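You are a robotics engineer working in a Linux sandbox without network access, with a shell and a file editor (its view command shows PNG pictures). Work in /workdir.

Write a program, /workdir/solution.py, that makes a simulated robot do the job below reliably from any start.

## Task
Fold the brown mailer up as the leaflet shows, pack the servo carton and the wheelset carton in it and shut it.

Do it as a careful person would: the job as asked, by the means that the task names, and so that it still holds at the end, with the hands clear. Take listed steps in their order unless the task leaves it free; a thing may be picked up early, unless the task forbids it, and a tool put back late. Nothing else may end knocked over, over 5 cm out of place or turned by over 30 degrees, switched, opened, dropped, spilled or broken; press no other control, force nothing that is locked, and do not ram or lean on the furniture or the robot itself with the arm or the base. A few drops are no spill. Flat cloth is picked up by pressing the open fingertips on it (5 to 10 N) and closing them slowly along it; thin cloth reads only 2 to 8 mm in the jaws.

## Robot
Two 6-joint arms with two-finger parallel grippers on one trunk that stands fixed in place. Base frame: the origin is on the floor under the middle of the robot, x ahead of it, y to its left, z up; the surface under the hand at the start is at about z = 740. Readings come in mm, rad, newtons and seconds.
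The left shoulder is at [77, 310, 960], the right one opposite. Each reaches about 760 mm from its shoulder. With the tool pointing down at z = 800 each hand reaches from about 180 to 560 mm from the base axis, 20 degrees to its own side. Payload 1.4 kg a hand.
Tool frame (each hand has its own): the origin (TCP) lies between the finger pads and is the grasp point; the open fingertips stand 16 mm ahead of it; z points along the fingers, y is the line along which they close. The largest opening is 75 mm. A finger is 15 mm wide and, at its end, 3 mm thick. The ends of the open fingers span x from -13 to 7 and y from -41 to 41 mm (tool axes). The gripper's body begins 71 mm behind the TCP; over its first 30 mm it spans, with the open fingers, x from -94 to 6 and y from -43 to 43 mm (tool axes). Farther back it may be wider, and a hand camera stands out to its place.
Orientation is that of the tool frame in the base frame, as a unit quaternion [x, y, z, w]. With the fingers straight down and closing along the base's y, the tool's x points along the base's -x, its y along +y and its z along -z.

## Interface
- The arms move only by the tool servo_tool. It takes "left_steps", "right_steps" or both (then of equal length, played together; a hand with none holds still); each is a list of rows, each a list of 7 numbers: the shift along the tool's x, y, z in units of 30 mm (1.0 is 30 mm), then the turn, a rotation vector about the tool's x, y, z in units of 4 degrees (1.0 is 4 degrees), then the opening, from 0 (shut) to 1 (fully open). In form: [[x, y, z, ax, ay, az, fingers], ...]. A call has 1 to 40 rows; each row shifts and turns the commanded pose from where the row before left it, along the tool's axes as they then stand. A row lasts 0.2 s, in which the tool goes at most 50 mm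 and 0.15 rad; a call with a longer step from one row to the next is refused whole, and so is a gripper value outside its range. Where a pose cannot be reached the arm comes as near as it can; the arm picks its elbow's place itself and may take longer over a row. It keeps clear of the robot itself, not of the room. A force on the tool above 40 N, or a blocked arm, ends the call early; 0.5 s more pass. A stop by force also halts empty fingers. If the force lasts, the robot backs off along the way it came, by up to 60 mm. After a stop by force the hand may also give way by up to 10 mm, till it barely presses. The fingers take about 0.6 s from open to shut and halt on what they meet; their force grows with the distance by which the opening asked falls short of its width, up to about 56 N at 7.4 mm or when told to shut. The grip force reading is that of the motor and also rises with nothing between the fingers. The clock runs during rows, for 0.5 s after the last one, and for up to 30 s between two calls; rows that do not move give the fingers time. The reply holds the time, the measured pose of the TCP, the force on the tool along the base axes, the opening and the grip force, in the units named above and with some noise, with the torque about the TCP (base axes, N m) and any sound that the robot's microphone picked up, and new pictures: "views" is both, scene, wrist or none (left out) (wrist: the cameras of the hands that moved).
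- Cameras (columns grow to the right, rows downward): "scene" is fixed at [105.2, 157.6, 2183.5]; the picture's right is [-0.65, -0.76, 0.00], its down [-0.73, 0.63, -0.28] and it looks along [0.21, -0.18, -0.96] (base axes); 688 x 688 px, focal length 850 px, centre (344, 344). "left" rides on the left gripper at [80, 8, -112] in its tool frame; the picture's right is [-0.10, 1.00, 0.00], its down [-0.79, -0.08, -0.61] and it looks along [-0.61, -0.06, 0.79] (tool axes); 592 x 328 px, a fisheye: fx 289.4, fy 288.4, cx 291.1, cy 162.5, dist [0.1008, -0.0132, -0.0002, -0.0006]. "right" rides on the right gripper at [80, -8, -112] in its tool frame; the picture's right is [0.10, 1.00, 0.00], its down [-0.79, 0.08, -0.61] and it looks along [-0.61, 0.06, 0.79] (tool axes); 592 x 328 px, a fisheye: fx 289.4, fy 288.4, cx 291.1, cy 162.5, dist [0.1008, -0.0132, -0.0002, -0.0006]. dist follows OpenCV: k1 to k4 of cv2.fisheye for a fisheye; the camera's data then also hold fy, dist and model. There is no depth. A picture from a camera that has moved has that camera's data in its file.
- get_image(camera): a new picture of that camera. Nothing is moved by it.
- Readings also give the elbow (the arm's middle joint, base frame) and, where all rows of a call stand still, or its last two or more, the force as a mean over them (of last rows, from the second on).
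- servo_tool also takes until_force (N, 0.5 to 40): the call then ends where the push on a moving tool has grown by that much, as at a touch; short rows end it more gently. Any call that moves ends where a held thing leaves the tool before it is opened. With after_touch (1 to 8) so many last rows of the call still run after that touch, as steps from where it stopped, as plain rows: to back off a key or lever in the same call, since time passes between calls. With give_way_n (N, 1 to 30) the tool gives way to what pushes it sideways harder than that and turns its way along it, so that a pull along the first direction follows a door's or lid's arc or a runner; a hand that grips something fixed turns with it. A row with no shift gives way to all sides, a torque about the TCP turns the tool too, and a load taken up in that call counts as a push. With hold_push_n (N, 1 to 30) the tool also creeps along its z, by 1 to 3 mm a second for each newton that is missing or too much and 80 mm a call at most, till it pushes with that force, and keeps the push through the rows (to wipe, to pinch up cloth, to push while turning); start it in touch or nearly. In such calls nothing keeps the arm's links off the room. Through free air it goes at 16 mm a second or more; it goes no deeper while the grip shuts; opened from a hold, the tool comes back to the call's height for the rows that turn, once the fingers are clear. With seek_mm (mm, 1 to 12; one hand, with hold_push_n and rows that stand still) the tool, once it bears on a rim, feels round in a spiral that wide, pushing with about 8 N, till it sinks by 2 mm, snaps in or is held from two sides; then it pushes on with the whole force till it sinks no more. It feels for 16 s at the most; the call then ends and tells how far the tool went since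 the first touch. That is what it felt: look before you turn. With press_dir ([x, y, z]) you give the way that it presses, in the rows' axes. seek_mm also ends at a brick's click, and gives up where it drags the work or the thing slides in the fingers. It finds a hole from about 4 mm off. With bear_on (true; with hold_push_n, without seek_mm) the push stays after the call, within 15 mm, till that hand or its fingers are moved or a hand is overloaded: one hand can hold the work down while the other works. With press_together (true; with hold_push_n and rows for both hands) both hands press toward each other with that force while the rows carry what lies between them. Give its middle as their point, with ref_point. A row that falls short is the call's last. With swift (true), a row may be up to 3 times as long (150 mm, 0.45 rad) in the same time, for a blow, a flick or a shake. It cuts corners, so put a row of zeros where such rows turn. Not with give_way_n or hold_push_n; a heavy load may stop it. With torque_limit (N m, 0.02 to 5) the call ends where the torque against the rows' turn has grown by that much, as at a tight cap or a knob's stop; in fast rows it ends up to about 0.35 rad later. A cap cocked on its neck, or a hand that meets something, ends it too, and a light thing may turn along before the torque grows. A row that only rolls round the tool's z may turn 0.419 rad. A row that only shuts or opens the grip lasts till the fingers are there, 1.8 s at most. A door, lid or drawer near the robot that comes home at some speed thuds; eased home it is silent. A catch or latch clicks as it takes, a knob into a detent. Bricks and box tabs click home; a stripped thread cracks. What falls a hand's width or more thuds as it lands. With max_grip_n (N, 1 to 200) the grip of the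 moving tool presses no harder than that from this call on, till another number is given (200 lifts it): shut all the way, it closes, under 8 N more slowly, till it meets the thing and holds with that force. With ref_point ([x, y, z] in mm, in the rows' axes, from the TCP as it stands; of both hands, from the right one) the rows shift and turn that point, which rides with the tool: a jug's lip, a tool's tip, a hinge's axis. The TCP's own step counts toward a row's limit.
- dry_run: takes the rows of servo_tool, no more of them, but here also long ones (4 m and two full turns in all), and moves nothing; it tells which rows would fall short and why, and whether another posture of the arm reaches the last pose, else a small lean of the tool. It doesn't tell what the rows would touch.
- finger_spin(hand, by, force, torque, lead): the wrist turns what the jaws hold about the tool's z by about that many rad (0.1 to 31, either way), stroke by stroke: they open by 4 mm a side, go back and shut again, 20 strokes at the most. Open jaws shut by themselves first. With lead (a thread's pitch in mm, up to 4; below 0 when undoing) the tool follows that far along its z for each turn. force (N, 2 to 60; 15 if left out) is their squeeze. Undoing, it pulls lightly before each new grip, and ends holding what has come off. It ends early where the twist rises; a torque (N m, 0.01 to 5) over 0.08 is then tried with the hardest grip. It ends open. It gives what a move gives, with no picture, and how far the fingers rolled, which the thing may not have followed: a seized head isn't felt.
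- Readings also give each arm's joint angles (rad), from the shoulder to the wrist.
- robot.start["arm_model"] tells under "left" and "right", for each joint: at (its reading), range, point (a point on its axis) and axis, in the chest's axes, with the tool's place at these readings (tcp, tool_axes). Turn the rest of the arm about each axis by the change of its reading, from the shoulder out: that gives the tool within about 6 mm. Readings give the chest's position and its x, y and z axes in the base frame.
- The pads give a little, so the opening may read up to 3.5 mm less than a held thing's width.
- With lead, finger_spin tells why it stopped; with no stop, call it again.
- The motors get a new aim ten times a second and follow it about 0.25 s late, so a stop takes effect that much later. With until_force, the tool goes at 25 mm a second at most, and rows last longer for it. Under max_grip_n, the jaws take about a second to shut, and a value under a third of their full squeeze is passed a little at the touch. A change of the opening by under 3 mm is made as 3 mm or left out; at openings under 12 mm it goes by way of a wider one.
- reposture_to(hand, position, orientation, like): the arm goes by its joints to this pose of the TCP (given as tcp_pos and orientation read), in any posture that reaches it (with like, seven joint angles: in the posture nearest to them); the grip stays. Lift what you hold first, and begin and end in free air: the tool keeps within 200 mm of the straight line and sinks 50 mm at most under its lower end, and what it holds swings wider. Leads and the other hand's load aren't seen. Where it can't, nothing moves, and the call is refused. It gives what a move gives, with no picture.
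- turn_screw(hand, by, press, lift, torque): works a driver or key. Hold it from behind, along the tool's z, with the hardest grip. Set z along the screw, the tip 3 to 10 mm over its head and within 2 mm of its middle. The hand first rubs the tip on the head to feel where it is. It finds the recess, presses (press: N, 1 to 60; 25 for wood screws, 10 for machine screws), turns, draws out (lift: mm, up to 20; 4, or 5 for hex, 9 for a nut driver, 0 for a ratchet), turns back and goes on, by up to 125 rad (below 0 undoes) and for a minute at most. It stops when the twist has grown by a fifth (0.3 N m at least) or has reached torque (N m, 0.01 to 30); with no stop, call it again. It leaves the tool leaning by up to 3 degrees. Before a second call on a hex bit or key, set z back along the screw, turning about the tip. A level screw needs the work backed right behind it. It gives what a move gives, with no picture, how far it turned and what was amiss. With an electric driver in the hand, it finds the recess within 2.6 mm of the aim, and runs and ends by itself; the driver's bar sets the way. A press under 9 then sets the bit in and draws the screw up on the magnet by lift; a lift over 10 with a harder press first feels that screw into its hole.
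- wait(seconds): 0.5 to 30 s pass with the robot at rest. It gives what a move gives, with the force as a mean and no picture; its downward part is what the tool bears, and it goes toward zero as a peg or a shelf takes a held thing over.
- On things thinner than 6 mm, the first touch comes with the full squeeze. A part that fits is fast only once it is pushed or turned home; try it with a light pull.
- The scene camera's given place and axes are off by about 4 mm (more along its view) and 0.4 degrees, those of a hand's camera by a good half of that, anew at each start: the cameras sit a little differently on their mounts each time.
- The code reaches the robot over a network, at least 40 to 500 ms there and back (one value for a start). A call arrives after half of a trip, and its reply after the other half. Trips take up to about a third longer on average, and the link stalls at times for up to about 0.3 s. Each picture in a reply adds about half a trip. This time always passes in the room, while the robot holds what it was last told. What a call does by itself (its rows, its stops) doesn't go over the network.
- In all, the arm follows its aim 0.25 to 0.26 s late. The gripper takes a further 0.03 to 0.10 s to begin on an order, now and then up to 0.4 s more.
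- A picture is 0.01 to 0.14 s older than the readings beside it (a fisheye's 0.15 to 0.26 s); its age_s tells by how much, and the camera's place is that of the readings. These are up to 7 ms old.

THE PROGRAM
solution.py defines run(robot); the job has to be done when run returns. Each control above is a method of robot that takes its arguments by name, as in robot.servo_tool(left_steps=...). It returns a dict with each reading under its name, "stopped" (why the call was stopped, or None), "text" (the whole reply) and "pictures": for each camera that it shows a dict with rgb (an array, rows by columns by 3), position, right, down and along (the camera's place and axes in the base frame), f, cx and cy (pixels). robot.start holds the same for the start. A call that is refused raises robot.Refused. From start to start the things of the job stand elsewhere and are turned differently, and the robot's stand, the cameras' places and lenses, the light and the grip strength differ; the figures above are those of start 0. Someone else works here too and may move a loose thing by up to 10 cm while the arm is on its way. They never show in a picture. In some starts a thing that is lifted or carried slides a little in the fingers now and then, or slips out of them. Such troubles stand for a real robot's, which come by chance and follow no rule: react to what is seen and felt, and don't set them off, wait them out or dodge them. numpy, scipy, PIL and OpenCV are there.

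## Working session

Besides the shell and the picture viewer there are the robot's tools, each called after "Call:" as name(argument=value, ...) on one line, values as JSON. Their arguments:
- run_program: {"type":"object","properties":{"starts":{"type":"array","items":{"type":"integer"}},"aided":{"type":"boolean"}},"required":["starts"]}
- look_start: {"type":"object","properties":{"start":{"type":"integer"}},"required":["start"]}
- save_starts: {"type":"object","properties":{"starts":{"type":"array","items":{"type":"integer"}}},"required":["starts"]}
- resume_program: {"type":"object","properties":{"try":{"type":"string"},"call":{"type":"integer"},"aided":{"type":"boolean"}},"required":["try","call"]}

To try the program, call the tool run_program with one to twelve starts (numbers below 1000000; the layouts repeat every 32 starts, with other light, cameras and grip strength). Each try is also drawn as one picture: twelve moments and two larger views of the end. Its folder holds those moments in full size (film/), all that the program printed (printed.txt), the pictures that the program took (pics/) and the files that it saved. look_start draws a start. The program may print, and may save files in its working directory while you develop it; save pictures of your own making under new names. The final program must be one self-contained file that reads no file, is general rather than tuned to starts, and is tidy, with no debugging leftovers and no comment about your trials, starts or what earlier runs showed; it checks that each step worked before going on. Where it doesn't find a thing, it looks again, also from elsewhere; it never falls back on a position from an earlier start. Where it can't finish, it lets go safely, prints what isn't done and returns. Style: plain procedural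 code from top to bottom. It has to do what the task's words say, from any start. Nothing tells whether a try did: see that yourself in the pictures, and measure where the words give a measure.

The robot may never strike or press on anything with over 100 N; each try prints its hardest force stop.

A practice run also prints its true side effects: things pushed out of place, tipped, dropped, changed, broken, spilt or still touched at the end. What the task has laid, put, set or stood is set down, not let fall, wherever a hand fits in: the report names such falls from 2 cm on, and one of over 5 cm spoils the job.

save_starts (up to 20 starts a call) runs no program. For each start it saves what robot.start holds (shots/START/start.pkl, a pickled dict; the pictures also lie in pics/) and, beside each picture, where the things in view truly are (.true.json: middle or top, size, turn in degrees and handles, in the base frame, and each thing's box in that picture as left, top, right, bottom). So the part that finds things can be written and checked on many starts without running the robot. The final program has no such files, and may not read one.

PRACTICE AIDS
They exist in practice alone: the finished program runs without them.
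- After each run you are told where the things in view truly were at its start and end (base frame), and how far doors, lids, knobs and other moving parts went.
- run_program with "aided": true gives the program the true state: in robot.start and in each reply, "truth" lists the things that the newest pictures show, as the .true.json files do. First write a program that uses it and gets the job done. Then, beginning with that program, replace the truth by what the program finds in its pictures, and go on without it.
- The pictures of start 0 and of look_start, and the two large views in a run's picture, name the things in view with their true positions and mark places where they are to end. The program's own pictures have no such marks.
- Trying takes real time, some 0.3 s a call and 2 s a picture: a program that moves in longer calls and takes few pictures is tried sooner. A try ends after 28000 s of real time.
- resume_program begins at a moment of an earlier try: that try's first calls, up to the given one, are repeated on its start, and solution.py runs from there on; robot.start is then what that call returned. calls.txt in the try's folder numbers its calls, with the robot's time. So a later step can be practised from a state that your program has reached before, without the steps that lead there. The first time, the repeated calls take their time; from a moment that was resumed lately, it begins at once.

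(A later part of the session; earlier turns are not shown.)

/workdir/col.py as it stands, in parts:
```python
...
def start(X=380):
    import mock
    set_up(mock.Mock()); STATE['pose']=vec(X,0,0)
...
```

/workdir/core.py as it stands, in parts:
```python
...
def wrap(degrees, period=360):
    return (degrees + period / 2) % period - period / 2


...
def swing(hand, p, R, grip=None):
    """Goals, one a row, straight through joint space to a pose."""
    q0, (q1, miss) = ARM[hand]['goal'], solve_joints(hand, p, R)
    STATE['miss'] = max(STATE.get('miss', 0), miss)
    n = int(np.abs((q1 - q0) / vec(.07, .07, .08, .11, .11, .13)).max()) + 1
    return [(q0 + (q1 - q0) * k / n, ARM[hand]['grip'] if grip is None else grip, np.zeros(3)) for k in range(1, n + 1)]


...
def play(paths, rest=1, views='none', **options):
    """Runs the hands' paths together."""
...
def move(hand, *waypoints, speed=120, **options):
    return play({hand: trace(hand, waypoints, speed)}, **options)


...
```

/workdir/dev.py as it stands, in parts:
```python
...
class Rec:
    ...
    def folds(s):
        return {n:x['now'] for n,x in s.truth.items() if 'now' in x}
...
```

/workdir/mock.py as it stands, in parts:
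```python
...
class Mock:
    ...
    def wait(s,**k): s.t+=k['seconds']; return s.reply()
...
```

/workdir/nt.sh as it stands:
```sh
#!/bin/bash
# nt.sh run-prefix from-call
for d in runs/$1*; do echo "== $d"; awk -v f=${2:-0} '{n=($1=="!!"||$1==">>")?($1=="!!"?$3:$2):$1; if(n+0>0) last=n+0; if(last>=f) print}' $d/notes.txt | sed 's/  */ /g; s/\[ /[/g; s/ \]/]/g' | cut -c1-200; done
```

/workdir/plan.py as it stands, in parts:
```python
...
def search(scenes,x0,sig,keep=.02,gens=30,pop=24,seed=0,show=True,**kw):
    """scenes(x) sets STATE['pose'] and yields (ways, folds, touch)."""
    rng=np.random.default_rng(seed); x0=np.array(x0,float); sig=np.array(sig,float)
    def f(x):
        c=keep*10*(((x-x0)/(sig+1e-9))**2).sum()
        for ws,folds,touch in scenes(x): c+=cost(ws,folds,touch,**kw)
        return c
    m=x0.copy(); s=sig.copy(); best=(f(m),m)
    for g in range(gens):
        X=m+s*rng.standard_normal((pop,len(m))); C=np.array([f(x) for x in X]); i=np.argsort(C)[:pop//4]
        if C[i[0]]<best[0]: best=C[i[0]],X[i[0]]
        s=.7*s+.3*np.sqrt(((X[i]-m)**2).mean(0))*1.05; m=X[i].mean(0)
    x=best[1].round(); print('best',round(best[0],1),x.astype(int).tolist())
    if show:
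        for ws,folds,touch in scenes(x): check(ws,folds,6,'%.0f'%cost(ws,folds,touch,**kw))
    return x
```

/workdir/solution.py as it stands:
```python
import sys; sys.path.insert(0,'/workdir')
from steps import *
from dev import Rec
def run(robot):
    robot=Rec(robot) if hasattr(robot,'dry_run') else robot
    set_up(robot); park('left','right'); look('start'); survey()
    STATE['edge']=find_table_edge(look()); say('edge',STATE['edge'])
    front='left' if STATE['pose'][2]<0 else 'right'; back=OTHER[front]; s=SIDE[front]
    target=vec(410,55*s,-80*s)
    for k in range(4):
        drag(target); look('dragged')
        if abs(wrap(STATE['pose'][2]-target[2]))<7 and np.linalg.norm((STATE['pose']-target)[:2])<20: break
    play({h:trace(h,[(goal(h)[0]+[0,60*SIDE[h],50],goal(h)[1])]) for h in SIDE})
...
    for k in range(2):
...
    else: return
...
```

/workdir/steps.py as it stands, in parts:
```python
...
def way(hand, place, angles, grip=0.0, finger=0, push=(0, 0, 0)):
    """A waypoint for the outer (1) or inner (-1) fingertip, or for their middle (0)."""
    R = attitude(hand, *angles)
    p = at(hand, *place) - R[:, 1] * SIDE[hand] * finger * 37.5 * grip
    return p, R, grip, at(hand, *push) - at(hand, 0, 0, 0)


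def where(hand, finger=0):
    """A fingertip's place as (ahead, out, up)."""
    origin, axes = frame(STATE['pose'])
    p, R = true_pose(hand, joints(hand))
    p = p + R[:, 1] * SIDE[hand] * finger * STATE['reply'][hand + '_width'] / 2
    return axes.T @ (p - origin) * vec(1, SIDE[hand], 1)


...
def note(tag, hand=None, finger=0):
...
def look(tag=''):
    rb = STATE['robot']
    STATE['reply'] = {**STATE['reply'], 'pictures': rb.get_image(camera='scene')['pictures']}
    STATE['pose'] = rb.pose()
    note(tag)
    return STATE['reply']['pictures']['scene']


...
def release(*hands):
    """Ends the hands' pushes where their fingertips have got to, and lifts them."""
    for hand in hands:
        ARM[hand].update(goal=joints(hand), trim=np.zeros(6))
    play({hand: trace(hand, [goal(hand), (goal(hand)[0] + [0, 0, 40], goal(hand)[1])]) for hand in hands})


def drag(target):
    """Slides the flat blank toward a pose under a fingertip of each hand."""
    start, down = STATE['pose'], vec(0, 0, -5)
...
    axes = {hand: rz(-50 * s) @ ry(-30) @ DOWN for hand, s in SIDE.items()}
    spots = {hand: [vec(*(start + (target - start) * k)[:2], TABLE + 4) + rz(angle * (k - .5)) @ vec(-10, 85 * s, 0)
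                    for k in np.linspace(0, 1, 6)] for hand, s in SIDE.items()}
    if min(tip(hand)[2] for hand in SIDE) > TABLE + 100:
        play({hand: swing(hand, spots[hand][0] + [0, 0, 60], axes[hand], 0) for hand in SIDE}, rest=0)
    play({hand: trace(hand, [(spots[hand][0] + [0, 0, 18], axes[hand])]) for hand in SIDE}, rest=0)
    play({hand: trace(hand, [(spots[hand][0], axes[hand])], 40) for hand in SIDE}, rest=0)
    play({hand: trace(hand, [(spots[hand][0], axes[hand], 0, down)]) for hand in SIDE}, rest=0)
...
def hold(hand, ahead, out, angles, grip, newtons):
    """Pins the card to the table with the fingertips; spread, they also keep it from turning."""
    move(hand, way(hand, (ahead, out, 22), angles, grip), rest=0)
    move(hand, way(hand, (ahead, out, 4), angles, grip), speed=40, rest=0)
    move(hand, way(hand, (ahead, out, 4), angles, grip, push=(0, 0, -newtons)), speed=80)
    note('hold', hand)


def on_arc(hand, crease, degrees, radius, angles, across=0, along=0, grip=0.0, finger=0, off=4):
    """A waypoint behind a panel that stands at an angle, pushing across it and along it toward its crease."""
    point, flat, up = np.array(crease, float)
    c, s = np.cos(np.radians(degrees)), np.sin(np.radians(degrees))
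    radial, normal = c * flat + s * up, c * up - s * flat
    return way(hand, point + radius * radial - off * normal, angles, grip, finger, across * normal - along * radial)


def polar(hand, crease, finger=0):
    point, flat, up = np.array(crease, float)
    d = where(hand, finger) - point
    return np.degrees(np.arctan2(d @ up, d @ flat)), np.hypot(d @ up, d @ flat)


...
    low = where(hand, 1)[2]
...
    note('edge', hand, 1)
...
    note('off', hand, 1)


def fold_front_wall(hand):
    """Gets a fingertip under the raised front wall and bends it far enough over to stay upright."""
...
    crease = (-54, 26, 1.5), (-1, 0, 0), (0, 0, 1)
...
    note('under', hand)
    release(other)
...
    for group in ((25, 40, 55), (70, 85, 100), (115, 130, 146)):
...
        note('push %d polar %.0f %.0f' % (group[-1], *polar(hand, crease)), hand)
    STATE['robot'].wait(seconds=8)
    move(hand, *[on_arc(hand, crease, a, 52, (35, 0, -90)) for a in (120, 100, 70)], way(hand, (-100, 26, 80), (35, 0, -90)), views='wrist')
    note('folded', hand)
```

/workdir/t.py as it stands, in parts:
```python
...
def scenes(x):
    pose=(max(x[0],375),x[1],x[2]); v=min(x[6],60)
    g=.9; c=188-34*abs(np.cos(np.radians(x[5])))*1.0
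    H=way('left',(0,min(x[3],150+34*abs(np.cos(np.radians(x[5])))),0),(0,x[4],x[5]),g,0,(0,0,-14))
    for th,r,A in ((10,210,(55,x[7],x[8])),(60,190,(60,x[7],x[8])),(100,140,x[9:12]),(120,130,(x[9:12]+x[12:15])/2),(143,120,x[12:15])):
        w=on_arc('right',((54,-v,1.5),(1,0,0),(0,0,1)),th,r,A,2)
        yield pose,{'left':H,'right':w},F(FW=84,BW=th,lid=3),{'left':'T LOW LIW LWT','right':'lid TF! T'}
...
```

```bash
cd /workdir; python3 - <<'E'
import re
s=open('steps.py').read()
a=s.index('def peel_front_wall'); 
s=s[:a]+'''def peel(hand):
    """Lifts the blank's front half by the friction of one pad on its edge, far enough to leave it raised."""
    out, grip = 26, .4
    move(hand, way(hand, (-127, out, 16), (14, 0, -90), grip, 1), rest=0)
    move(hand, way(hand, (-127, out, -3), (14, 0, -90), grip, 1, (0, 0, -5)), speed=30)
    low = where(hand, 1)[2]
    move(hand, way(hand, (-118, out, low - 1), (14, 0, -90), grip, 1, (2, 0, -5)),
         way(hand, (-118, out, low - 2), (14, 0, -90), grip, 1, (7, 0, -5)), speed=40, views='wrist')
    note('edge', hand, 1)
    crease = (54, out, low), (-1, 0, 0), (0, 0, 1)
    for group in (((2, 15, 7), (4, 19, 7)), ((7, 24, 6), (11, 28, 5)), ((17, 28, 4), (23, 28, 4)), ((29, 28, 4), (35, 28, 4))):
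        move(hand, *[on_arc(hand, crease, a, 171, (tilt - a, 0, -90), min(a / 6, 1.5), preload, grip, 1, 0) for a, tilt, preload in group],
             speed=60, views='wrist', rest=0)
        note('peel %d polar %.0f %.0f' % (group[-1][0], *polar(hand, crease, 1)), hand, 1)
    move(hand, *[on_arc(hand, crease, a, r, (28 - a, 0, -90), 0, 0, grip, 1, 0) for a, r in ((26, 176), (18, 180), (14, 195))], speed=80, views='wrist')
    note('off', hand, 1)


def fold_front_wall(hand):
    """Gets a fingertip under the raised front wall and bends it far enough over to stay upright."""
    other, pin = OTHER[hand], (35, 5, 90)
    crease = (-54, 26, 1.5), (-1, 0, 0), (0, 0, 1)
    move(hand, way(hand, (-145, 26, 30), (55, 0, -90)), way(hand, (-135, 26, 7), (55, 0, -90)), rest=0)
    move(hand, way(hand, (-108, 26, 7), (55, 0, -90)), speed=60, views='wrist')
    note('under', hand)
    release(other)
    move(other, way(other, (10, -26, 50), pin), views='wrist')
    note('free', other)
    hold(other, 0, -26, pin, 0, 14)
    for group in ((25, 40, 55), (70, 85, 100), (115, 130, 146)):
        move(hand, *[on_arc(hand, crease, a, max(50, 60 - a / 6), (min(55, 75 - a / 3.2), 0, -90), 4 + 2 * (a > 140)) for a in group], speed=70, views='wrist')
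        note('push %d polar %.0f %.0f' % (group[-1], *polar(hand, crease)), hand)
    STATE['robot'].wait(seconds=8)
    move(hand, *[on_arc(hand, crease, a, 52, (35, 0, -90)) for a in (120, 100, 70)], way(hand, (-100, 26, 80), (35, 0, -90)), views='wrist')
    note('folded', hand)
'''
s=s.replace("angle = np.clip(wrap(target[2] - start[2]), -55, 55)","angle = np.clip(1.7 * wrap(target[2] - start[2]), -60, 60)")
open('steps.py','w').write(s)
s=open('solution.py').read()
a=s.index('    pin=(32')
s=s[:a]+'''    pin=(25,5,90)
    play({back: swing(back, *way(back, (80, -26, 70), pin)[:3]), front: swing(front, *way(front, (-128, 26, 70), (14,0,-90),.4,1)[:3])}, rest=0)
    hold(back,80,-26,pin,0,13)
    for k in range(2):
        look('held'); peel(front); look('peeled')
        if not hasattr(robot,'folds') or robot.folds()['back wall']>9: break
    else: return
    fold_front_wall(front); look('end')
'''
s=s.replace("<10 and","<7 and")
open('solution.py','w').write(s)
s=open('plan.py').read()
s=s.replace("for pose,ws,folds,touch in scenes(x): STATE['pose']=vec(*pose); c+=","for ws,folds,touch in scenes(x): c+=").replace("for pose,ws,folds,touch in scenes(x): STATE['pose']=vec(*pose); check","for ws,folds,touch in scenes(x): check").replace("yields (pose, ways, folds, touch)","sets STATE['pose'] and yields (ways, folds, touch)")
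open('plan.py','w').write(s)
E
python3 off.py 410,55,-80; python3 off.py 410,-55,80
```

```text
t 67.60000000000002

t 67.60000000000002
```

Call:
run_program(starts=[2,10,15], aided=true)

```text
start 2: the program ran to its end; ended at 129 s after 61 calls; force stops 0; side effects: swap box back is still touched; picture: runs/025_start2/film.png
truly, at the start (base frame, mm): brown mailer middle [355.0, 48.0, 741.0], turned -126.0 degrees; servo carton middle [379.0, 344.0, 750.0], turned -70.0 degrees; brown mailer inside top [359.0, 45.0, 743.0], turned -126.0 degrees; wheelset carton middle [441.0, -266.0, 749.0], turned 87.0 degrees; brown mailer right back ear middle [360.0, -90.0, 741.0], turned to 0.0 degrees (shut 90.0, open 0.0); brown mailer right outer wall middle [284.0, -50.0, 741.0], turned to -0.0 degrees (shut 90.0, open 0.0); brown mailer right wall top middle [263.0, -79.0, 741.0], turned to 0.0 degrees (shut 90.0, open 0.0); brown mailer right inner wall middle [243.0, -108.0, 741.0], turned to 0.0 degrees (shut 90.0, open 0.0); brown mailer back wall middle [426.0, -3.0, 741.0], turned to -0.0 degrees (shut 90.0, open 0.0); brown mailer right lid wing middle [435.0, -135.0, 741.0], turned to 0.0 degrees (shut 90.0, open 0.0); brown mailer right front ear middle [223.0, 9.0, 741.0], turned to -0.0 degrees (shut 90.0, open 0.0); brown mailer lid middle [494.0, -53.0, 741.0], turned to -0.0 degrees (shut 90.0, open 0.0); brown mailer front wall middle [286.0, 98.0, 741.0], turned to 0.0 degrees (shut 90.0, open 0.0); brown mailer left back ear middle [488.0, 86.0, 741.0], turned to 0.0 degrees (shut 90.0, open 0.0); brown mailer tuck flap middle [560.0, -101.0, 741.0], turned to -0.0 degrees (shut 90.0, open 0.0); brown mailer left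 outer wall middle [426.0, 146.0, 741.0], turned to -0.0 degrees (shut 90.0, open 0.0)
truly, at the end (base frame, mm): brown mailer middle [415.0, 48.0, 742.0], turned -167.0 degrees; servo carton middle [379.0, 344.0, 750.0], turned -70.0 degrees; brown mailer inside top [416.0, 44.0, 743.0], turned -167.0 degrees; wheelset carton middle [433.0, -278.0, 749.0], turned 94.0 degrees; brown mailer back wall middle [434.0, -36.0, 741.0], turned to 0.1 degrees (shut 90.0, open 0.0); brown mailer front wall middle [395.0, 132.0, 742.0], turned to -0.3 degrees (shut 90.0, open 0.0); brown mailer lid middle [454.0, -119.0, 742.0], turned to 0.1 degrees (shut 90.0, open 0.0); brown mailer left back ear middle [540.0, -10.0, 742.0], turned to 0.1 degrees (shut 90.0, open 0.0); brown mailer left front ear middle [501.0, 156.0, 742.0], turned to -0.0 degrees (shut 90.0, open 0.0); brown mailer left lid wing middle [552.0, -96.0, 742.0], turned to 0.0 degrees (shut 90.0, open 0.0); brown mailer right back ear middle [328.0, -60.0, 742.0], turned to 0.1 degrees (shut 90.0, open 0.0); brown mailer left outer wall middle [533.0, 76.0, 742.0], turned to 0.1 degrees (shut 90.0, open 0.0); brown mailer right lid wing middle [355.0, -142.0, 742.0], turned to 0.0 degrees (shut 90.0, open 0.0); brown mailer right front ear middle [289.0, 106.0, 742.0], turned to 0.1 degrees (shut 90.0, open 0.0); brown mailer left wall top middle [567.0, 84.0, 742.0], turned to -0.1 degrees (shut 90.0, open 0.0); brown mailer tuck flap middle [472.0, -198.0, 742.0], turned to 0.0 degrees (shut 90.0, open 0.0)
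truly, parts that move: brown mailer right back ear turns from 90 (shut) to 0 (open) degrees: 0 at the start, 0 to 0.1 on the way, 0.1 at the end; brown mailer right outer wall turns from 90 (shut) to 0 (open) degrees: -0 at the start, -0 to 0.8 on the way, 0.1 at the end; brown mailer right wall top turns from 90 (shut) to 0 (open) degrees: 0 at the start, 0 to 0 on the way, -0 at the end; brown mailer right inner wall turns from 90 (shut) to 0 (open) degrees: 0 at the start, 0 to 0 on the way, 0 at the end; brown mailer back wall turns from 90 (shut) to 0 (open) degrees: -0 at the start, -0 to 8.8 on the way, 0.1 at the end; brown mailer right lid wing turns from 90 (shut) to 0 (open) degrees: 0 at the start, 0 to 0 on the way, 0 at the end; brown mailer right front ear turns from 90 (shut) to 0 (open) degrees: -0 at the start, -0 to 0.1 on the way, 0.1 at the end; brown mailer lid turns from 90 (shut) to 0 (open) degrees: -0 at the start, -0 to 0.1 on the way, 0.1 at the end

start 10: the program ran to its end; ended at 141 s after 63 calls; force stops 0; side effects: swap box back is still touched; picture: runs/025_start10/film.png
truly, at the start (base frame, mm): brown mailer middle [396.0, -86.0, 741.0], turned -64.0 degrees; servo carton middle [446.0, 223.0, 750.0], turned -5.0 degrees; brown mailer inside top [399.0, -84.0, 743.0], turned -64.0 degrees; wheelset carton middle [441.0, -359.0, 749.0], turned 142.0 degrees; brown mailer left wall top middle [327.0, 55.0, 741.0], turned to 0.0 degrees (shut 90.0, open 0.0); brown mailer left inner wall middle [311.0, 87.0, 741.0], turned to 0.0 degrees (shut 90.0, open 0.0); brown mailer left front ear middle [271.0, -25.0, 741.0], turned to -0.0 degrees (shut 90.0, open 0.0); brown mailer left outer wall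 middle [342.0, 23.0, 741.0], turned to -0.0 degrees (shut 90.0, open 0.0); brown mailer right front ear middle [367.0, -221.0, 741.0], turned to -0.0 degrees (shut 90.0, open 0.0); brown mailer left back ear middle [424.0, 49.0, 741.0], turned to 0.0 degrees (shut 90.0, open 0.0); brown mailer front wall middle [318.0, -124.0, 741.0], turned to 0.0 degrees (shut 90.0, open 0.0); brown mailer right outer wall middle [449.0, -195.0, 741.0], turned to -0.0 degrees (shut 90.0, open 0.0); brown mailer right wall top middle [464.0, -227.0, 741.0], turned to 0.0 degrees (shut 90.0, open 0.0); brown mailer right inner wall middle [480.0, -258.0, 741.0], turned to 0.0 degrees (shut 90.0, open 0.0); brown mailer back wall middle [473.0, -48.0, 741.0], turned to -0.0 degrees (shut 90.0, open 0.0); brown mailer left lid wing middle [505.0, 80.0, 741.0], turned to 0.0 degrees (shut 90.0, open 0.0)
truly, at the end (base frame, mm): brown mailer middle [425.0, -47.0, 747.0], turned -14.0 degrees; servo carton middle [392.0, 253.0, 750.0], turned -32.0 degrees; brown mailer inside top [426.0, -43.0, 748.0], turned -14.0 degrees; wheelset carton middle [441.0, -359.0, 749.0], turned 142.0 degrees; brown mailer back wall middle [445.0, 37.0, 741.0], turned to 5.9 degrees (shut 90.0, open 0.0); brown mailer front wall middle [404.0, -130.0, 756.0], turned to 0.6 degrees (shut 90.0, open 0.0); brown mailer right back ear middle [550.0, 9.0, 742.0], turned to 0.0 degrees (shut 90.0, open 0.0); brown mailer lid middle [465.0, 119.0, 742.0], turned to 0.3 degrees (shut 90.0, open 0.0); brown mailer right front ear middle [510.0, -155.0, 756.0], turned to 0.0 degrees (shut 90.0, open 0.0); brown mailer right lid wing middle [563.0, 95.0, 742.0], turned to 0.0 degrees (shut 90.0, open 0.0); brown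 mailer right outer wall middle [542.0, -76.0, 748.0], turned to 1.3 degrees (shut 90.0, open 0.0); brown mailer left back ear middle [339.0, 61.0, 742.0], turned to 0.0 degrees (shut 90.0, open 0.0); brown mailer left front ear middle [299.0, -103.0, 756.0], turned to 0.0 degrees (shut 90.0, open 0.0); brown mailer left lid wing middle [367.0, 143.0, 742.0], turned to 0.0 degrees (shut 90.0, open 0.0); brown mailer right wall top middle [577.0, -84.0, 749.0], turned to -0.0 degrees (shut 90.0, open 0.0); brown mailer tuck flap middle [485.0, 198.0, 742.0], turned to 0.0 degrees (shut 90.0, open 0.0)
truly, parts that move: brown mailer left wall top turns from 90 (shut) to 0 (open) degrees: 0 at the start, 0 to 0 on the way, 0 at the end; brown mailer left inner wall turns from 90 (shut) to 0 (open) degrees: 0 at the start, 0 to 0 on the way, 0 at the end; brown mailer left front ear turns from 90 (shut) to 0 (open) degrees: -0 at the start, -0 to 0.1 on the way, 0 at the end; brown mailer left outer wall turns from 90 (shut) to 0 (open) degrees: -0 at the start, -0 to 1.2 on the way, 1.2 at the end; brown mailer right front ear turns from 90 (shut) to 0 (open) degrees: -0 at the start, -0 to -0 on the way, 0 at the end; brown mailer left back ear turns from 90 (shut) to 0 (open) degrees: 0 at the start, 0 to 0 on the way, 0 at the end; brown mailer front wall turns from 90 (shut) to 0 (open) degrees: 0 at the start, -0.3 to 6.6 on the way, 0.6 at the end; brown mailer right outer wall turns from 90 (shut) to 0 (open) degrees: -0 at the start, -0 to 1.3 on the way, 1.3 at the end

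start 15: the program ran to its end; ended at 133 s after 64 calls; force stops 0; side effects: swap box back is still touched; picture: runs/025_start15/film.png
truly, at the start (base frame, mm): brown mailer middle [466.0, -48.0, 741.0], turned -102.0 degrees; servo carton middle [497.0, 254.0, 750.0], turned 159.0 degrees; brown mailer inside top [470.0, -49.0, 743.0], turned -102.0 degrees; wheelset carton middle [537.0, -374.0, 749.0], turned 172.0 degrees; brown mailer left front ear middle [407.0, 76.0, 741.0], turned to -0.0 degrees (shut 90.0, open 0.0); brown mailer front wall middle [382.0, -30.0, 741.0], turned to 0.0 degrees (shut 90.0, open 0.0); brown mailer left outer wall middle [492.0, 70.0, 741.0], turned to -0.0 degrees (shut 90.0, open 0.0); brown mailer left wall top middle [500.0, 105.0, 741.0], turned to 0.0 degrees (shut 90.0, open 0.0); brown mailer left inner wall middle [508.0, 139.0, 741.0], turned to 0.0 degrees (shut 90.0, open 0.0); brown mailer right front ear middle [360.0, -136.0, 741.0], turned to -0.0 degrees (shut 90.0, open 0.0); brown mailer left back ear middle [573.0, 40.0, 741.0], turned to 0.0 degrees (shut 90.0, open 0.0); brown mailer back wall middle [551.0, -67.0, 741.0], turned to -0.0 degrees (shut 90.0, open 0.0); brown mailer right outer wall middle [440.0, -167.0, 741.0], turned to -0.0 degrees (shut 90.0, open 0.0); brown mailer right inner wall middle [425.0, -236.0, 741.0], turned to 0.0 degrees (shut 90.0, open 0.0); brown mailer right wall top middle [433.0, -202.0, 741.0], turned to 0.0 degrees (shut 90.0, open 0.0); brown mailer right back ear middle [526.0, -173.0, 741.0], turned to 0.0 degrees (shut 90.0, open 0.0)
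truly, at the end (base frame, mm): brown mailer middle [420.0, 50.0, 745.0], turned -169.0 degrees; servo carton middle [497.0, 254.0, 750.0], turned 159.0 degrees; brown mailer inside top [421.0, 46.0, 746.0], turned -169.0 degrees; wheelset carton middle [537.0, -374.0, 749.0], turned 172.0 degrees; brown mailer back wall middle [437.0, -35.0, 741.0], turned to 3.8 degrees (shut 90.0, open 0.0); brown mailer front wall middle [404.0, 134.0, 751.0], turned to 0.2 degrees (shut 90.0, open 0.0); brown mailer left back ear middle [543.0, -13.0, 742.0], turned to 0.1 degrees (shut 90.0, open 0.0); brown mailer lid middle [452.0, -118.0, 742.0], turned to 0.3 degrees (shut 90.0, open 0.0); brown mailer left front ear middle [511.0, 154.0, 751.0], turned to -0.1 degrees (shut 90.0, open 0.0); brown mailer left lid wing middle [552.0, -99.0, 742.0], turned to 0.0 degrees (shut 90.0, open 0.0); brown mailer left outer wall middle [539.0, 73.0, 745.0], turned to 0.7 degrees (shut 90.0, open 0.0); brown mailer right back ear middle [329.0, -54.0, 742.0], turned to 0.0 degrees (shut 90.0, open 0.0); brown mailer right front ear middle [297.0, 113.0, 751.0], turned to -0.1 degrees (shut 90.0, open 0.0); brown mailer right lid wing middle [353.0, -137.0, 742.0], turned to 0.0 degrees (shut 90.0, open 0.0); brown mailer left wall top middle [574.0, 79.0, 746.0], turned to -0.0 degrees (shut 90.0, open 0.0); brown mailer tuck flap middle [468.0, -198.0, 742.0], turned to 0.0 degrees (shut 90.0, open 0.0)
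truly, parts that move: brown mailer left front ear turns from 90 (shut) to 0 (open) degrees: -0 at the start, -0.1 to -0 on the way, -0.1 at the end; brown mailer front wall turns from 90 (shut) to 0 (open) degrees: 0 at the start, -0.4 to 6.9 on the way, 0.2 at the end; brown mailer left outer wall turns from 90 (shut) to 0 (open) degrees: -0 at the start, -0 to 1.1 on the way, 0.7 at the end; brown mailer left wall top turns from 90 (shut) to 0 (open) degrees: 0 at the start, 0 to 0 on the way, -0 at the end; brown mailer left inner wall turns from 90 (shut) to 0 (open) degrees: 0 at the start, 0 to 0 on the way, 0 at the end; brown mailer right front ear turns from 90 (shut) to 0 (open) degrees: -0 at the start, -0.1 to 0.1 on the way, -0.1 at the end; brown mailer left back ear turns from 90 (shut) to 0 (open) degrees: 0 at the start, 0 to 0.1 on the way, 0.1 at the end; brown mailer back wall turns from 90 (shut) to 0 (open) degrees: -0 at the start, -0 to 30.3 on the way, 3.8 at the end
```

```bash
cd /workdir; ./nt.sh 025 20 | grep -v -E "down|short" | cut -c1-170
```

```text
== runs/025_start10
24 83 dragged [418. -53. 61.] 
31 92 dragged [424. -51. 73.] 
38 101 dragged [421. -52. 75.] 
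43 112 hold l [80.4 -24.7 -2.6] F [0.9 6.6 14.1] f [0.2 -0.1 -11.9]
44 112 held [421. -52. 75.] 
47 117 edge r [-124.3 21.7 -2.5] F [-8.3 -5.1 4.2] f [8.1 0.5 -4.9] [421. -52. 75.] 
48 119 peel 4 polar 3 167 r [-112.5 25.9 6.7] F [-2.6 5.5 -2.9] f [5.6 0.3 3.7] [423. -50. 76.] BW=2.5 FW=0.5 ROW=0.5
49 120 peel 11 polar 11 168 r [-111.4 27.4 29.] F [-4. 1.1 -3.4] f [4.3 -0.2 1.7] [424. -49. 76.] BW=8.9 FW=3.7 LOW=0.8 ROW=0.8
50 122 peel 23 polar 24 167 r [-99.4 27.9 64.3] F [-6.1 -5.7 0.3] f [3.3 -0.4 0.9] [424. -48. 76.] BW=12.7 FW=3.9 LOW=1.2 lid=0.3 ROW=1.1
51 123 peel 35 polar 42 145 r [-54.2 33.4 93.6] F [-5.2 -6.3 0.2] f [-0.8 -0.3 0.2] [423. -49. 76.] BW=0.6
52 126 off r [-136.3 23. 41.2] F [2.5 6.1 -2.3] f [-0.3 0.4 2.1] [423. -49. 76.] BW=0.6
53 126 peeled [423. -49. 76.] BW=0.6
54 126 held [423. -49. 76.] BW=0.6
57 131 edge r [-126.4 19.8 -2.] F [-10.8 -2.6 9.9] f [8.6 0.6 -6.4] [423. -49. 76.] BW=0.6
58 133 peel 4 polar 3 168 r [-113.7 23.1 6.3] F [-2.4 4.3 -2.9] f [5.6 0.6 4.6] [424. -48. 76.] BW=3.3 FW=-0.3 ROW=0.5
59 134 peel 11 polar 10 170 r [-113.3 24.5 26.3] F [-5.6 -1.8 -2.8] f [4.5 0.2 2.2] [425. -47. 76.] BW=9.3 FW=1.7 ROW=1.1
60 136 peel 23 polar 23 170 r [-101.6 24.8 64.3] F [-8.3 -6.5 1.] f [3.9 0.1 -1.3] [425. -44. 76.] BW=20.7 FW=6.3 LOW=1.2 ROW=1.2
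61 138 peel 35 polar 35 169 r [-83.7 25.6 95.1] F [-9.8 -6.7 0.3] f [3.7 0.1 -0.1] [427. -39. 76.] BW=32.1 FW=6.6 LOW=1.2 lid=0.3 ROW=1.3
62 140 off r [-134.9 22.6 41.9] F [1.9 6.1 -1.6] f [-0.6 0.6 2.9] [425. -47. 76.] BW=5.9 FW=0.6 lid=0.3 ROW=1.3
63 140 peeled [425. -47. 76.] BW=5.9 FW=0.6 lid=0.3 ROW=1.3
== runs/025_start15
24 82 dragged [427. 30. -47.] 
32 92 dragged [428. 41. -72.] 
39 100 dragged [418. 53. -78.] 
44 109 hold r [81.6 -23.7 -0.9] F [-0.4 1.3 14.9] f [0.2 0.1 -12.]
45 109 held [418. 53. -78.] 
48 114 edge l [-127.9 20.6 -2.6] F [-9.9 -1.7 10.8] f [9. 0.5 -7.3] [418. 53. -78.] 
49 115 peel 4 polar 3 168 l [-113.5 24.5 5.6] F [-2.9 6.1 -2.1] f [5.2 0.2 5.8] [419. 51. -78.] BW=2.2 FW=0.3 LOW=0.3
50 116 peel 11 polar 10 169 l [-112.6 26.6 27.2] F [-5.2 -1.3 -4.1] f [4. -0.3 3.5] [419. 50. -79.] BW=8.1 FW=3.3 LOW=0.9
51 117 peel 23 polar 29 147 l [-75.2 34.7 68.2] F [-4.2 -5.4 0.4] f [-0.5 -0.4 0.9] [419. 51. -79.] BW=0.4 FW=-0.4
52 119 peel 35 polar 40 145 l [-57.1 31.9 90.3] F [-5.8 -7. 0.] f [-0.8 -0.4 2.3] [419. 51. -79.] BW=0.3 FW=-0.4
53 121 off l [-136.1 24.3 42.3] F [3.6 5.4 -1.5] f [-0.3 0.2 1.9] [419. 51. -79.] BW=0.3 FW=-0.4
54 121 peeled [419. 51. -79.] BW=0.3 FW=-0.4
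55 121 held [419. 51. -79.] BW=0.3 FW=-0.4
58 126 edge l [-124.5 19.9 -2.7] F [-10. -2.7 9.4] f [8.3 0.5 -6.8] [419. 51. -79.] BW=0.3 FW=-0.4
59 127 peel 4 polar 3 169 l [-114.9 22.8 4.4] F [-3.5 5.8 -3.7] f [5.8 0.3 3.9] [420. 50. -79.] BW=2.1 LOW=0.4
60 128 peel 11 polar 10 171 l [-114.4 24.9 26.5] F [-5.5 -0.7 -2.9] f [4.7 -0.1 1.9] [420. 49. -79.] BW=8.2 FW=3.2 LOW=0.9
61 130 peel 23 polar 23 170 l [-103. 25.3 61.9] F [-8. -5.8 -0.5] f [3.7 -0.2 0.9] [421. 47. -79.] BW=18.9 FW=6.9 LOW=1.1
62 131 peel 35 polar 34 170 l [-86.6 25.8 93.1] F [-9.4 -5.8 1.] f [3.9 -0.1 1.1] [422. 42. -79.] BW=30.3 FW=6.9 LOW=1.1 lid=0.3
63 133 off l [-136.2 25.4 42.5] F [3.1 6.1 -1.8] f [0.1 0.1 0.5] [420. 50. -79.] BW=3.8 LOW=0.7 lid=0.3
64 133 peeled [420. 50. -79.] BW=3.8 LOW=0.7 lid=0.3
== runs/025_start2
24 79 dragged [398. 47. -62.] 
30 87 dragged [407. 50. -70.] 
36 94 dragged [412. 51. -76.] 
41 103 hold r [82.4 -22.4 -2.7] F [0.6 2.7 14.8] f [0.2 0.4 -11.9]
42 103 held [412. 51. -76.] 
45 108 edge l [-118.7 23.5 -4.2] F [-7.6 -2.4 7.1] f [7.2 0.5 -5.] [412. 51. -76.] 
46 110 peel 4 polar 3 169 l [-114.6 25.6 5.2] F [-2.9 3.5 -1.4] f [5.8 0.3 4.] [414. 49. -76.] BW=2.7 FW=0.6 LOW=0.4 ROW=0.4
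47 111 peel 11 polar 10 170 l [-113.2 26.3 26.4] F [-5.6 -1. -3.4] f [4. -0.4 2.9] [414. 48. -77.] BW=8.8 FW=3.7 LOW=0.8 ROW=0.7
48 112 peel 23 polar 29 146 l [-74.2 34.1 65.8] F [-2.6 -5.1 0.1] f [-1.1 -0.6 0.6] [414. 49. -77.] 
49 114 peel 35 polar 41 144 l [-54.8 33.4 89.2] F [-3.9 -5.9 0.2] f [-1. -0.4 1.7] [414. 49. -77.] 
50 116 off l [-137.7 23.3 40.9] F [2.8 4.5 -1.7] f [0. -0. 0.7] [414. 49. -77.] 
51 116 peeled [414. 49. -77.] 
52 116 held [414. 49. -77.] 
55 121 edge l [-118.4 21.2 -3.7] F [-9.9 -5.1 8.1] f [7. 0.6 -5.2] [414. 49. -77.] 
56 123 peel 4 polar 3 171 l [-116.6 21.8 3.6] F [-3.6 4.3 -2.4] f [5.9 0.6 4.3] [415. 48. -77.] BW=2.3 FW=0.4 LOW=0.3
57 124 peel 11 polar 9 172 l [-115.5 23. 21.8] F [-5.7 -1.6 -2.5] f [4. 0. 4.1] [415. 48. -77.] BW=7.3 FW=3.0 LOW=0.8 ROW=0.8
58 125 peel 23 polar 30 147 l [-73.4 34.5 68.1] F [-2.5 -5.1 0.4] f [-0.9 -0.4 0.8] [415. 48. -77.] FW=-0.3
59 127 peel 35 polar 40 144 l [-56.4 33. 88.3] F [-5.5 -6.1 0.5] f [-1. -0.5 2.4] [415. 48. -77.] FW=-0.3
60 129 off l [-138.3 22.5 39.4] F [2.8 4.9 -1.8] f [0.3 -0. -0.1] [415. 48. -77.] FW=-0.3
61 129 peeled [415. 48. -77.] FW=-0.3
```

```bash
cd /workdir; python3 - <<'E'
s=open('steps.py').read()
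a=s.index('    for group in (((2, 15, 7)'); b=s.index('def fold_front_wall')
s=s[:a]+'''    held = []
    for group in ((2, 5, 10, 16, 22, 28), (33, 38, 43)):
        move(hand, *[on_arc(hand, crease, a, 171, (min(12 + a, 22) - a, 0, -90), min(a / 8, 1.2), 8, grip, 1, 0) for a in group],
             speed=100, rest=0, views='wrist')
        held.append(polar(hand, crease, 1)[1] > 155)
        note('peel %d polar %.0f %.0f' % (group[-1], *polar(hand, crease, 1)), hand, 1)
        if not held[-1]:
            break
    a = group[-1]
    move(hand, *[on_arc(hand, crease, a - d, r, (22 - a + d, 0, -90), 0, 0, grip, 1, 0) for d, r in ((3, 172), (10, 180), (16, 200))], views='wrist')
    note('off', hand, 1)
    return held[0]


'''+s[b:]
s=s.replace("(14, 0, -90), grip, 1, (7, 0, -5))","(14, 0, -90), grip, 1, (8, 0, -5))").replace("(14, 0, -90)","(12, 0, -90)")
s=s.replace("angle = np.clip(1.7 * wrap(target[2] - start[2]), -60, 60)","angle = wrap(target[2] - start[2])\n    angle = np.clip(1.4 * angle + np.clip(3 * angle, -9, 9), -60, 60)")
s=s.replace("way(hand, (-135, 26, 7), (55, 0, -90)), rest=0)\n    move(hand, way(hand, (-108, 26, 7)","way(hand, (-135, 26, 4), (55, 0, -90)), rest=0)\n    move(hand, way(hand, (-108, 26, 4)")
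open('steps.py','w').write(s)
s=open('solution.py').read()
s=s.replace("""    for k in range(2):
        look('held'); peel(front); look('peeled')
        if not hasattr(robot,'folds') or robot.folds()['back wall']>9: break""","""    for k in range(3):
        look('held'); ok=peel(front); look('peeled')
        if ok: break""").replace("pin,0,13","pin,0,14")
open('solution.py','w').write(s)
E
python3 off.py 410,55,-80
```

```text
21 35 peel 43 polar 43 171 l [-72.   26.5 113.8] F [-0.8  0.2 -0.4] f [ 6.8 -0.  -4.4] MISS 2.1

t 65.80000000000001
```

Call:
run_program(starts=[2,10,15], aided=true)

```text
start 2: the program ran to its end; ended at 145 s after 64 calls; force stops 0; side effects: swap box is still touched; picture: runs/026_start2/film.png
truly, at the start (base frame, mm): brown mailer middle [355.0, 48.0, 741.0], turned -126.0 degrees; servo carton middle [379.0, 344.0, 750.0], turned -70.0 degrees; brown mailer inside top [359.0, 45.0, 743.0], turned -126.0 degrees; wheelset carton middle [441.0, -266.0, 749.0], turned 87.0 degrees; brown mailer right back ear middle [360.0, -90.0, 741.0], turned to 0.0 degrees (shut 90.0, open 0.0); brown mailer right outer wall middle [284.0, -50.0, 741.0], turned to -0.0 degrees (shut 90.0, open 0.0); brown mailer right wall top middle [263.0, -79.0, 741.0], turned to 0.0 degrees (shut 90.0, open 0.0); brown mailer right inner wall middle [243.0, -108.0, 741.0], turned to 0.0 degrees (shut 90.0, open 0.0); brown mailer back wall middle [426.0, -3.0, 741.0], turned to -0.0 degrees (shut 90.0, open 0.0); brown mailer right lid wing middle [435.0, -135.0, 741.0], turned to 0.0 degrees (shut 90.0, open 0.0); brown mailer right front ear middle [223.0, 9.0, 741.0], turned to -0.0 degrees (shut 90.0, open 0.0);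 brown mailer lid middle [494.0, -53.0, 741.0], turned to -0.0 degrees (shut 90.0, open 0.0); brown mailer front wall middle [286.0, 98.0, 741.0], turned to 0.0 degrees (shut 90.0, open 0.0); brown mailer left back ear middle [488.0, 86.0, 741.0], turned to 0.0 degrees (shut 90.0, open 0.0); brown mailer tuck flap middle [560.0, -101.0, 741.0], turned to -0.0 degrees (shut 90.0, open 0.0); brown mailer left outer wall middle [426.0, 146.0, 741.0], turned to -0.0 degrees (shut 90.0, open 0.0)
truly, at the end (base frame, mm): brown mailer middle [420.0, 48.0, 741.0], turned -173.0 degrees; servo carton middle [379.0, 344.0, 750.0], turned -70.0 degrees; brown mailer inside top [421.0, 44.0, 743.0], turned -173.0 degrees; wheelset carton middle [431.0, -278.0, 749.0], turned 96.0 degrees; brown mailer front wall middle [413.0, 106.0, 773.0], turned to 82.2 degrees (shut 90.0, open 0.0); brown mailer back wall middle [431.0, -38.0, 746.0], turned to 7.5 degrees (shut 90.0, open 0.0); brown mailer left outer wall middle [540.0, 63.0, 741.0], turned to 0.0 degrees (shut 90.0, open 0.0); brown mailer left back ear middle [539.0, -23.0, 746.0], turned to 0.1 degrees (shut 90.0, open 0.0); brown mailer left front ear middle [521.0, 120.0, 772.0], turned to -0.7 degrees (shut 90.0, open 0.0); brown mailer left wall top middle [576.0, 68.0, 742.0], turned to 0.0 degrees (shut 90.0, open 0.0); brown mailer right outer wall middle [300.0, 33.0, 742.0], turned to 0.0 degrees (shut 90.0, open 0.0); brown mailer right back ear middle [323.0, -50.0, 746.0], turned to 0.1 degrees (shut 90.0, open 0.0); brown mailer right front ear middle [305.0, 92.0, 772.0], turned to -0.7 degrees (shut 90.0, open 0.0); brown mailer lid middle [442.0, -121.0, 757.0], turned to 0.2 degrees (shut 90.0,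 open 0.0); brown mailer left inner wall middle [611.0, 72.0, 742.0], turned to 0.0 degrees (shut 90.0, open 0.0); brown mailer left lid wing middle [542.0, -108.0, 757.0], turned to 0.1 degrees (shut 90.0, open 0.0)
truly, parts that move: brown mailer right back ear turns from 90 (shut) to 0 (open) degrees: 0 at the start, 0 to 0.1 on the way, 0.1 at the end; brown mailer right outer wall turns from 90 (shut) to 0 (open) degrees: -0 at the start, -0 to 1.9 on the way, 0 at the end; brown mailer right wall top turns from 90 (shut) to 0 (open) degrees: 0 at the start, 0 to 0 on the way, -0 at the end; brown mailer right inner wall turns from 90 (shut) to 0 (open) degrees: 0 at the start, 0 to 0 on the way, -0 at the end; brown mailer back wall turns from 90 (shut) to 0 (open) degrees: -0 at the start, -0 to 35.7 on the way, 7.5 at the end; brown mailer right lid wing turns from 90 (shut) to 0 (open) degrees: 0 at the start, 0 to 0 on the way, 0 at the end; brown mailer right front ear turns from 90 (shut) to 0 (open) degrees: -0 at the start, -9 to 0.1 on the way, -0.7 at the end; brown mailer lid turns from 90 (shut) to 0 (open) degrees: -0 at the start, -0 to 0.3 on the way, 0.2 at the end

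start 10: the program ran to its end; ended at 145 s after 58 calls; force stops 0; side effects: swap box is still touched; picture: runs/026_start10/film.png
truly, at the start (base frame, mm): brown mailer middle [396.0, -86.0, 741.0], turned -64.0 degrees; servo carton middle [446.0, 223.0, 750.0], turned -5.0 degrees; brown mailer inside top [399.0, -84.0, 743.0], turned -64.0 degrees; wheelset carton middle [441.0, -359.0, 749.0], turned 142.0 degrees; brown mailer left wall top middle [327.0, 55.0, 741.0], turned to 0.0 degrees (shut 90.0, open 0.0); brown mailer left inner wall middle [311.0, 87.0, 741.0], turned to 0.0 degrees (shut 90.0, open 0.0); brown mailer left front ear middle [271.0, -25.0, 741.0], turned to -0.0 degrees (shut 90.0, open 0.0); brown mailer left outer wall middle [342.0, 23.0, 741.0], turned to -0.0 degrees (shut 90.0, open 0.0); brown mailer right front ear middle [367.0, -221.0, 741.0], turned to -0.0 degrees (shut 90.0, open 0.0); brown mailer left back ear middle [424.0, 49.0, 741.0], turned to 0.0 degrees (shut 90.0, open 0.0); brown mailer front wall middle [318.0, -124.0, 741.0], turned to 0.0 degrees (shut 90.0, open 0.0); brown mailer right outer wall middle [449.0, -195.0, 741.0], turned to -0.0 degrees (shut 90.0, open 0.0); brown mailer right wall top middle [464.0, -227.0, 741.0], turned to 0.0 degrees (shut 90.0, open 0.0); brown mailer right inner wall middle [480.0, -258.0, 741.0], turned to 0.0 degrees (shut 90.0, open 0.0); brown mailer back wall middle [473.0, -48.0, 741.0], turned to -0.0 degrees (shut 90.0, open 0.0); brown mailer left lid wing middle [505.0, 80.0, 741.0], turned to 0.0 degrees (shut 90.0, open 0.0)
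truly, at the end (base frame, mm): brown mailer middle [425.0, -48.0, 741.0], turned -13.0 degrees; servo carton middle [390.0, 257.0, 750.0], turned -34.0 degrees; brown mailer inside top [426.0, -44.0, 743.0], turned -13.0 degrees; wheelset carton middle [441.0, -359.0, 749.0], turned 142.0 degrees; brown mailer front wall middle [413.0, -105.0, 773.0], turned to 82.0 degrees (shut 90.0, open 0.0); brown mailer back wall middle [444.0, 37.0, 745.0], turned to 6.5 degrees (shut 90.0, open 0.0); brown mailer right outer wall middle [544.0, -74.0, 741.0], turned to 0.0 degrees (shut 90.0, open 0.0); brown mailer right front ear middle [519.0, -128.0, 772.0], turned to -0.8 degrees (shut 90.0, open 0.0); brown mailer right back ear middle [550.0, 12.0, 745.0], turned to 0.1 degrees (shut 90.0, open 0.0); brown mailer right wall top middle [579.0, -82.0, 741.0], turned to -0.0 degrees (shut 90.0, open 0.0); brown mailer left outer wall middle [307.0, -21.0, 742.0], turned to 0.0 degrees (shut 90.0, open 0.0); brown mailer left front ear middle [306.0, -81.0, 772.0], turned to -0.8 degrees (shut 90.0, open 0.0); brown mailer left back ear middle [338.0, 59.0, 745.0], turned to 0.0 degrees (shut 90.0, open 0.0); brown mailer lid middle [463.0, 119.0, 755.0], turned to 0.1 degrees (shut 90.0, open 0.0); brown mailer right inner wall middle [613.0, -89.0, 742.0], turned to 0.0 degrees (shut 90.0, open 0.0); brown mailer right lid wing middle [561.0, 97.0, 755.0], turned to 0.1 degrees (shut 90.0, open 0.0)
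truly, parts that move: brown mailer left wall top turns from 90 (shut) to 0 (open) degrees: 0 at the start, 0 to 0 on the way, -0 at the end; brown mailer left inner wall turns from 90 (shut) to 0 (open) degrees: 0 at the start, 0 to 0 on the way, -0 at the end; brown mailer left front ear turns from 90 (shut) to 0 (open) degrees: -0 at the start, -8.3 to 0.1 on the way, -0.8 at the end; brown mailer left outer wall turns from 90 (shut) to 0 (open) degrees: -0 at the start, -0 to 0.9 on the way, 0 at the end; brown mailer right front ear turns from 90 (shut) to 0 (open) degrees: -0 at the start, -8.3 to -0 on the way, -0.8 at the end; brown mailer left back ear turns from 90 (shut) to 0 (open) degrees: 0 at the start, 0 to 0 on the way, 0 at the end; brown mailer front wall turns from 90 (shut) to 0 (open) degrees: 0 at the start, -0.2 to 139 on the way, 82 at the end; brown mailer right outer wall turns from 90 (shut) to 0 (open) degrees: -0 at the start, -0 to 2.1 on the way, 0 at the end

start 15: the program ran to its end; ended at 146 s after 65 calls; force stops 0; side effects: swap box is still touched; picture: runs/026_start15/film.png
truly, at the start (base frame, mm): brown mailer middle [466.0, -48.0, 741.0], turned -102.0 degrees; servo carton middle [497.0, 254.0, 750.0], turned 159.0 degrees; brown mailer inside top [470.0, -49.0, 743.0], turned -102.0 degrees; wheelset carton middle [537.0, -374.0, 749.0], turned 172.0 degrees; brown mailer left front ear middle [407.0, 76.0, 741.0], turned to -0.0 degrees (shut 90.0, open 0.0); brown mailer front wall middle [382.0, -30.0, 741.0], turned to 0.0 degrees (shut 90.0, open 0.0); brown mailer left outer wall middle [492.0, 70.0, 741.0], turned to -0.0 degrees (shut 90.0, open 0.0); brown mailer left wall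 top middle [500.0, 105.0, 741.0], turned to 0.0 degrees (shut 90.0, open 0.0); brown mailer left inner wall middle [508.0, 139.0, 741.0], turned to 0.0 degrees (shut 90.0, open 0.0); brown mailer right front ear middle [360.0, -136.0, 741.0], turned to -0.0 degrees (shut 90.0, open 0.0); brown mailer left back ear middle [573.0, 40.0, 741.0], turned to 0.0 degrees (shut 90.0, open 0.0); brown mailer back wall middle [551.0, -67.0, 741.0], turned to -0.0 degrees (shut 90.0, open 0.0); brown mailer right outer wall middle [440.0, -167.0, 741.0], turned to -0.0 degrees (shut 90.0, open 0.0); brown mailer right inner wall middle [425.0, -236.0, 741.0], turned to 0.0 degrees (shut 90.0, open 0.0); brown mailer right wall top middle [433.0, -202.0, 741.0], turned to 0.0 degrees (shut 90.0, open 0.0); brown mailer right back ear middle [526.0, -173.0, 741.0], turned to 0.0 degrees (shut 90.0, open 0.0)
truly, at the end (base frame, mm): brown mailer middle [426.0, 48.0, 741.0], turned -171.0 degrees; servo carton middle [498.0, 253.0, 750.0], turned 159.0 degrees; brown mailer inside top [426.0, 44.0, 743.0], turned -171.0 degrees; wheelset carton middle [537.0, -374.0, 749.0], turned 172.0 degrees; brown mailer front wall middle [417.0, 106.0, 773.0], turned to 82.1 degrees (shut 90.0, open 0.0); brown mailer back wall middle [439.0, -37.0, 746.0], turned to 7.9 degrees (shut 90.0, open 0.0); brown mailer left outer wall middle [545.0, 66.0, 741.0], turned to 0.0 degrees (shut 90.0, open 0.0); brown mailer left front ear middle [524.0, 122.0, 772.0], turned to -0.7 degrees (shut 90.0, open 0.0); brown mailer left back ear middle [546.0, -19.0, 746.0], turned to 0.1 degrees (shut 90.0, open 0.0); brown mailer left wall top middle [581.0, 72.0, 741.0], turned to 0.0 degrees (shut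 90.0, open 0.0); brown mailer right outer wall middle [306.0, 30.0, 741.0], turned to -0.0 degrees (shut 90.0, open 0.0); brown mailer right front ear middle [309.0, 90.0, 772.0], turned to -0.7 degrees (shut 90.0, open 0.0); brown mailer right back ear middle [331.0, -52.0, 746.0], turned to 0.0 degrees (shut 90.0, open 0.0); brown mailer lid middle [451.0, -120.0, 758.0], turned to 0.1 degrees (shut 90.0, open 0.0); brown mailer left inner wall middle [616.0, 77.0, 742.0], turned to -0.0 degrees (shut 90.0, open 0.0); brown mailer left lid wing middle [551.0, -105.0, 758.0], turned to 0.1 degrees (shut 90.0, open 0.0)
truly, parts that move: brown mailer left front ear turns from 90 (shut) to 0 (open) degrees: -0 at the start, -8.7 to -0 on the way, -0.7 at the end; brown mailer front wall turns from 90 (shut) to 0 (open) degrees: 0 at the start, 0 to 139.2 on the way, 82.1 at the end; brown mailer left outer wall turns from 90 (shut) to 0 (open) degrees: -0 at the start, -0 to 2.3 on the way, 0 at the end; brown mailer left wall top turns from 90 (shut) to 0 (open) degrees: 0 at the start, 0 to 0 on the way, 0 at the end; brown mailer left inner wall turns from 90 (shut) to 0 (open) degrees: 0 at the start, 0 to 0 on the way, -0 at the end; brown mailer right front ear turns from 90 (shut) to 0 (open) degrees: -0 at the start, -8.7 to -0 on the way, -0.7 at the end; brown mailer left back ear turns from 90 (shut) to 0 (open) degrees: 0 at the start, 0 to 0.1 on the way, 0.1 at the end; brown mailer back wall turns from 90 (shut) to 0 (open) degrees: -0 at the start, -0 to 36.4 on the way, 7.9 at the end
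```

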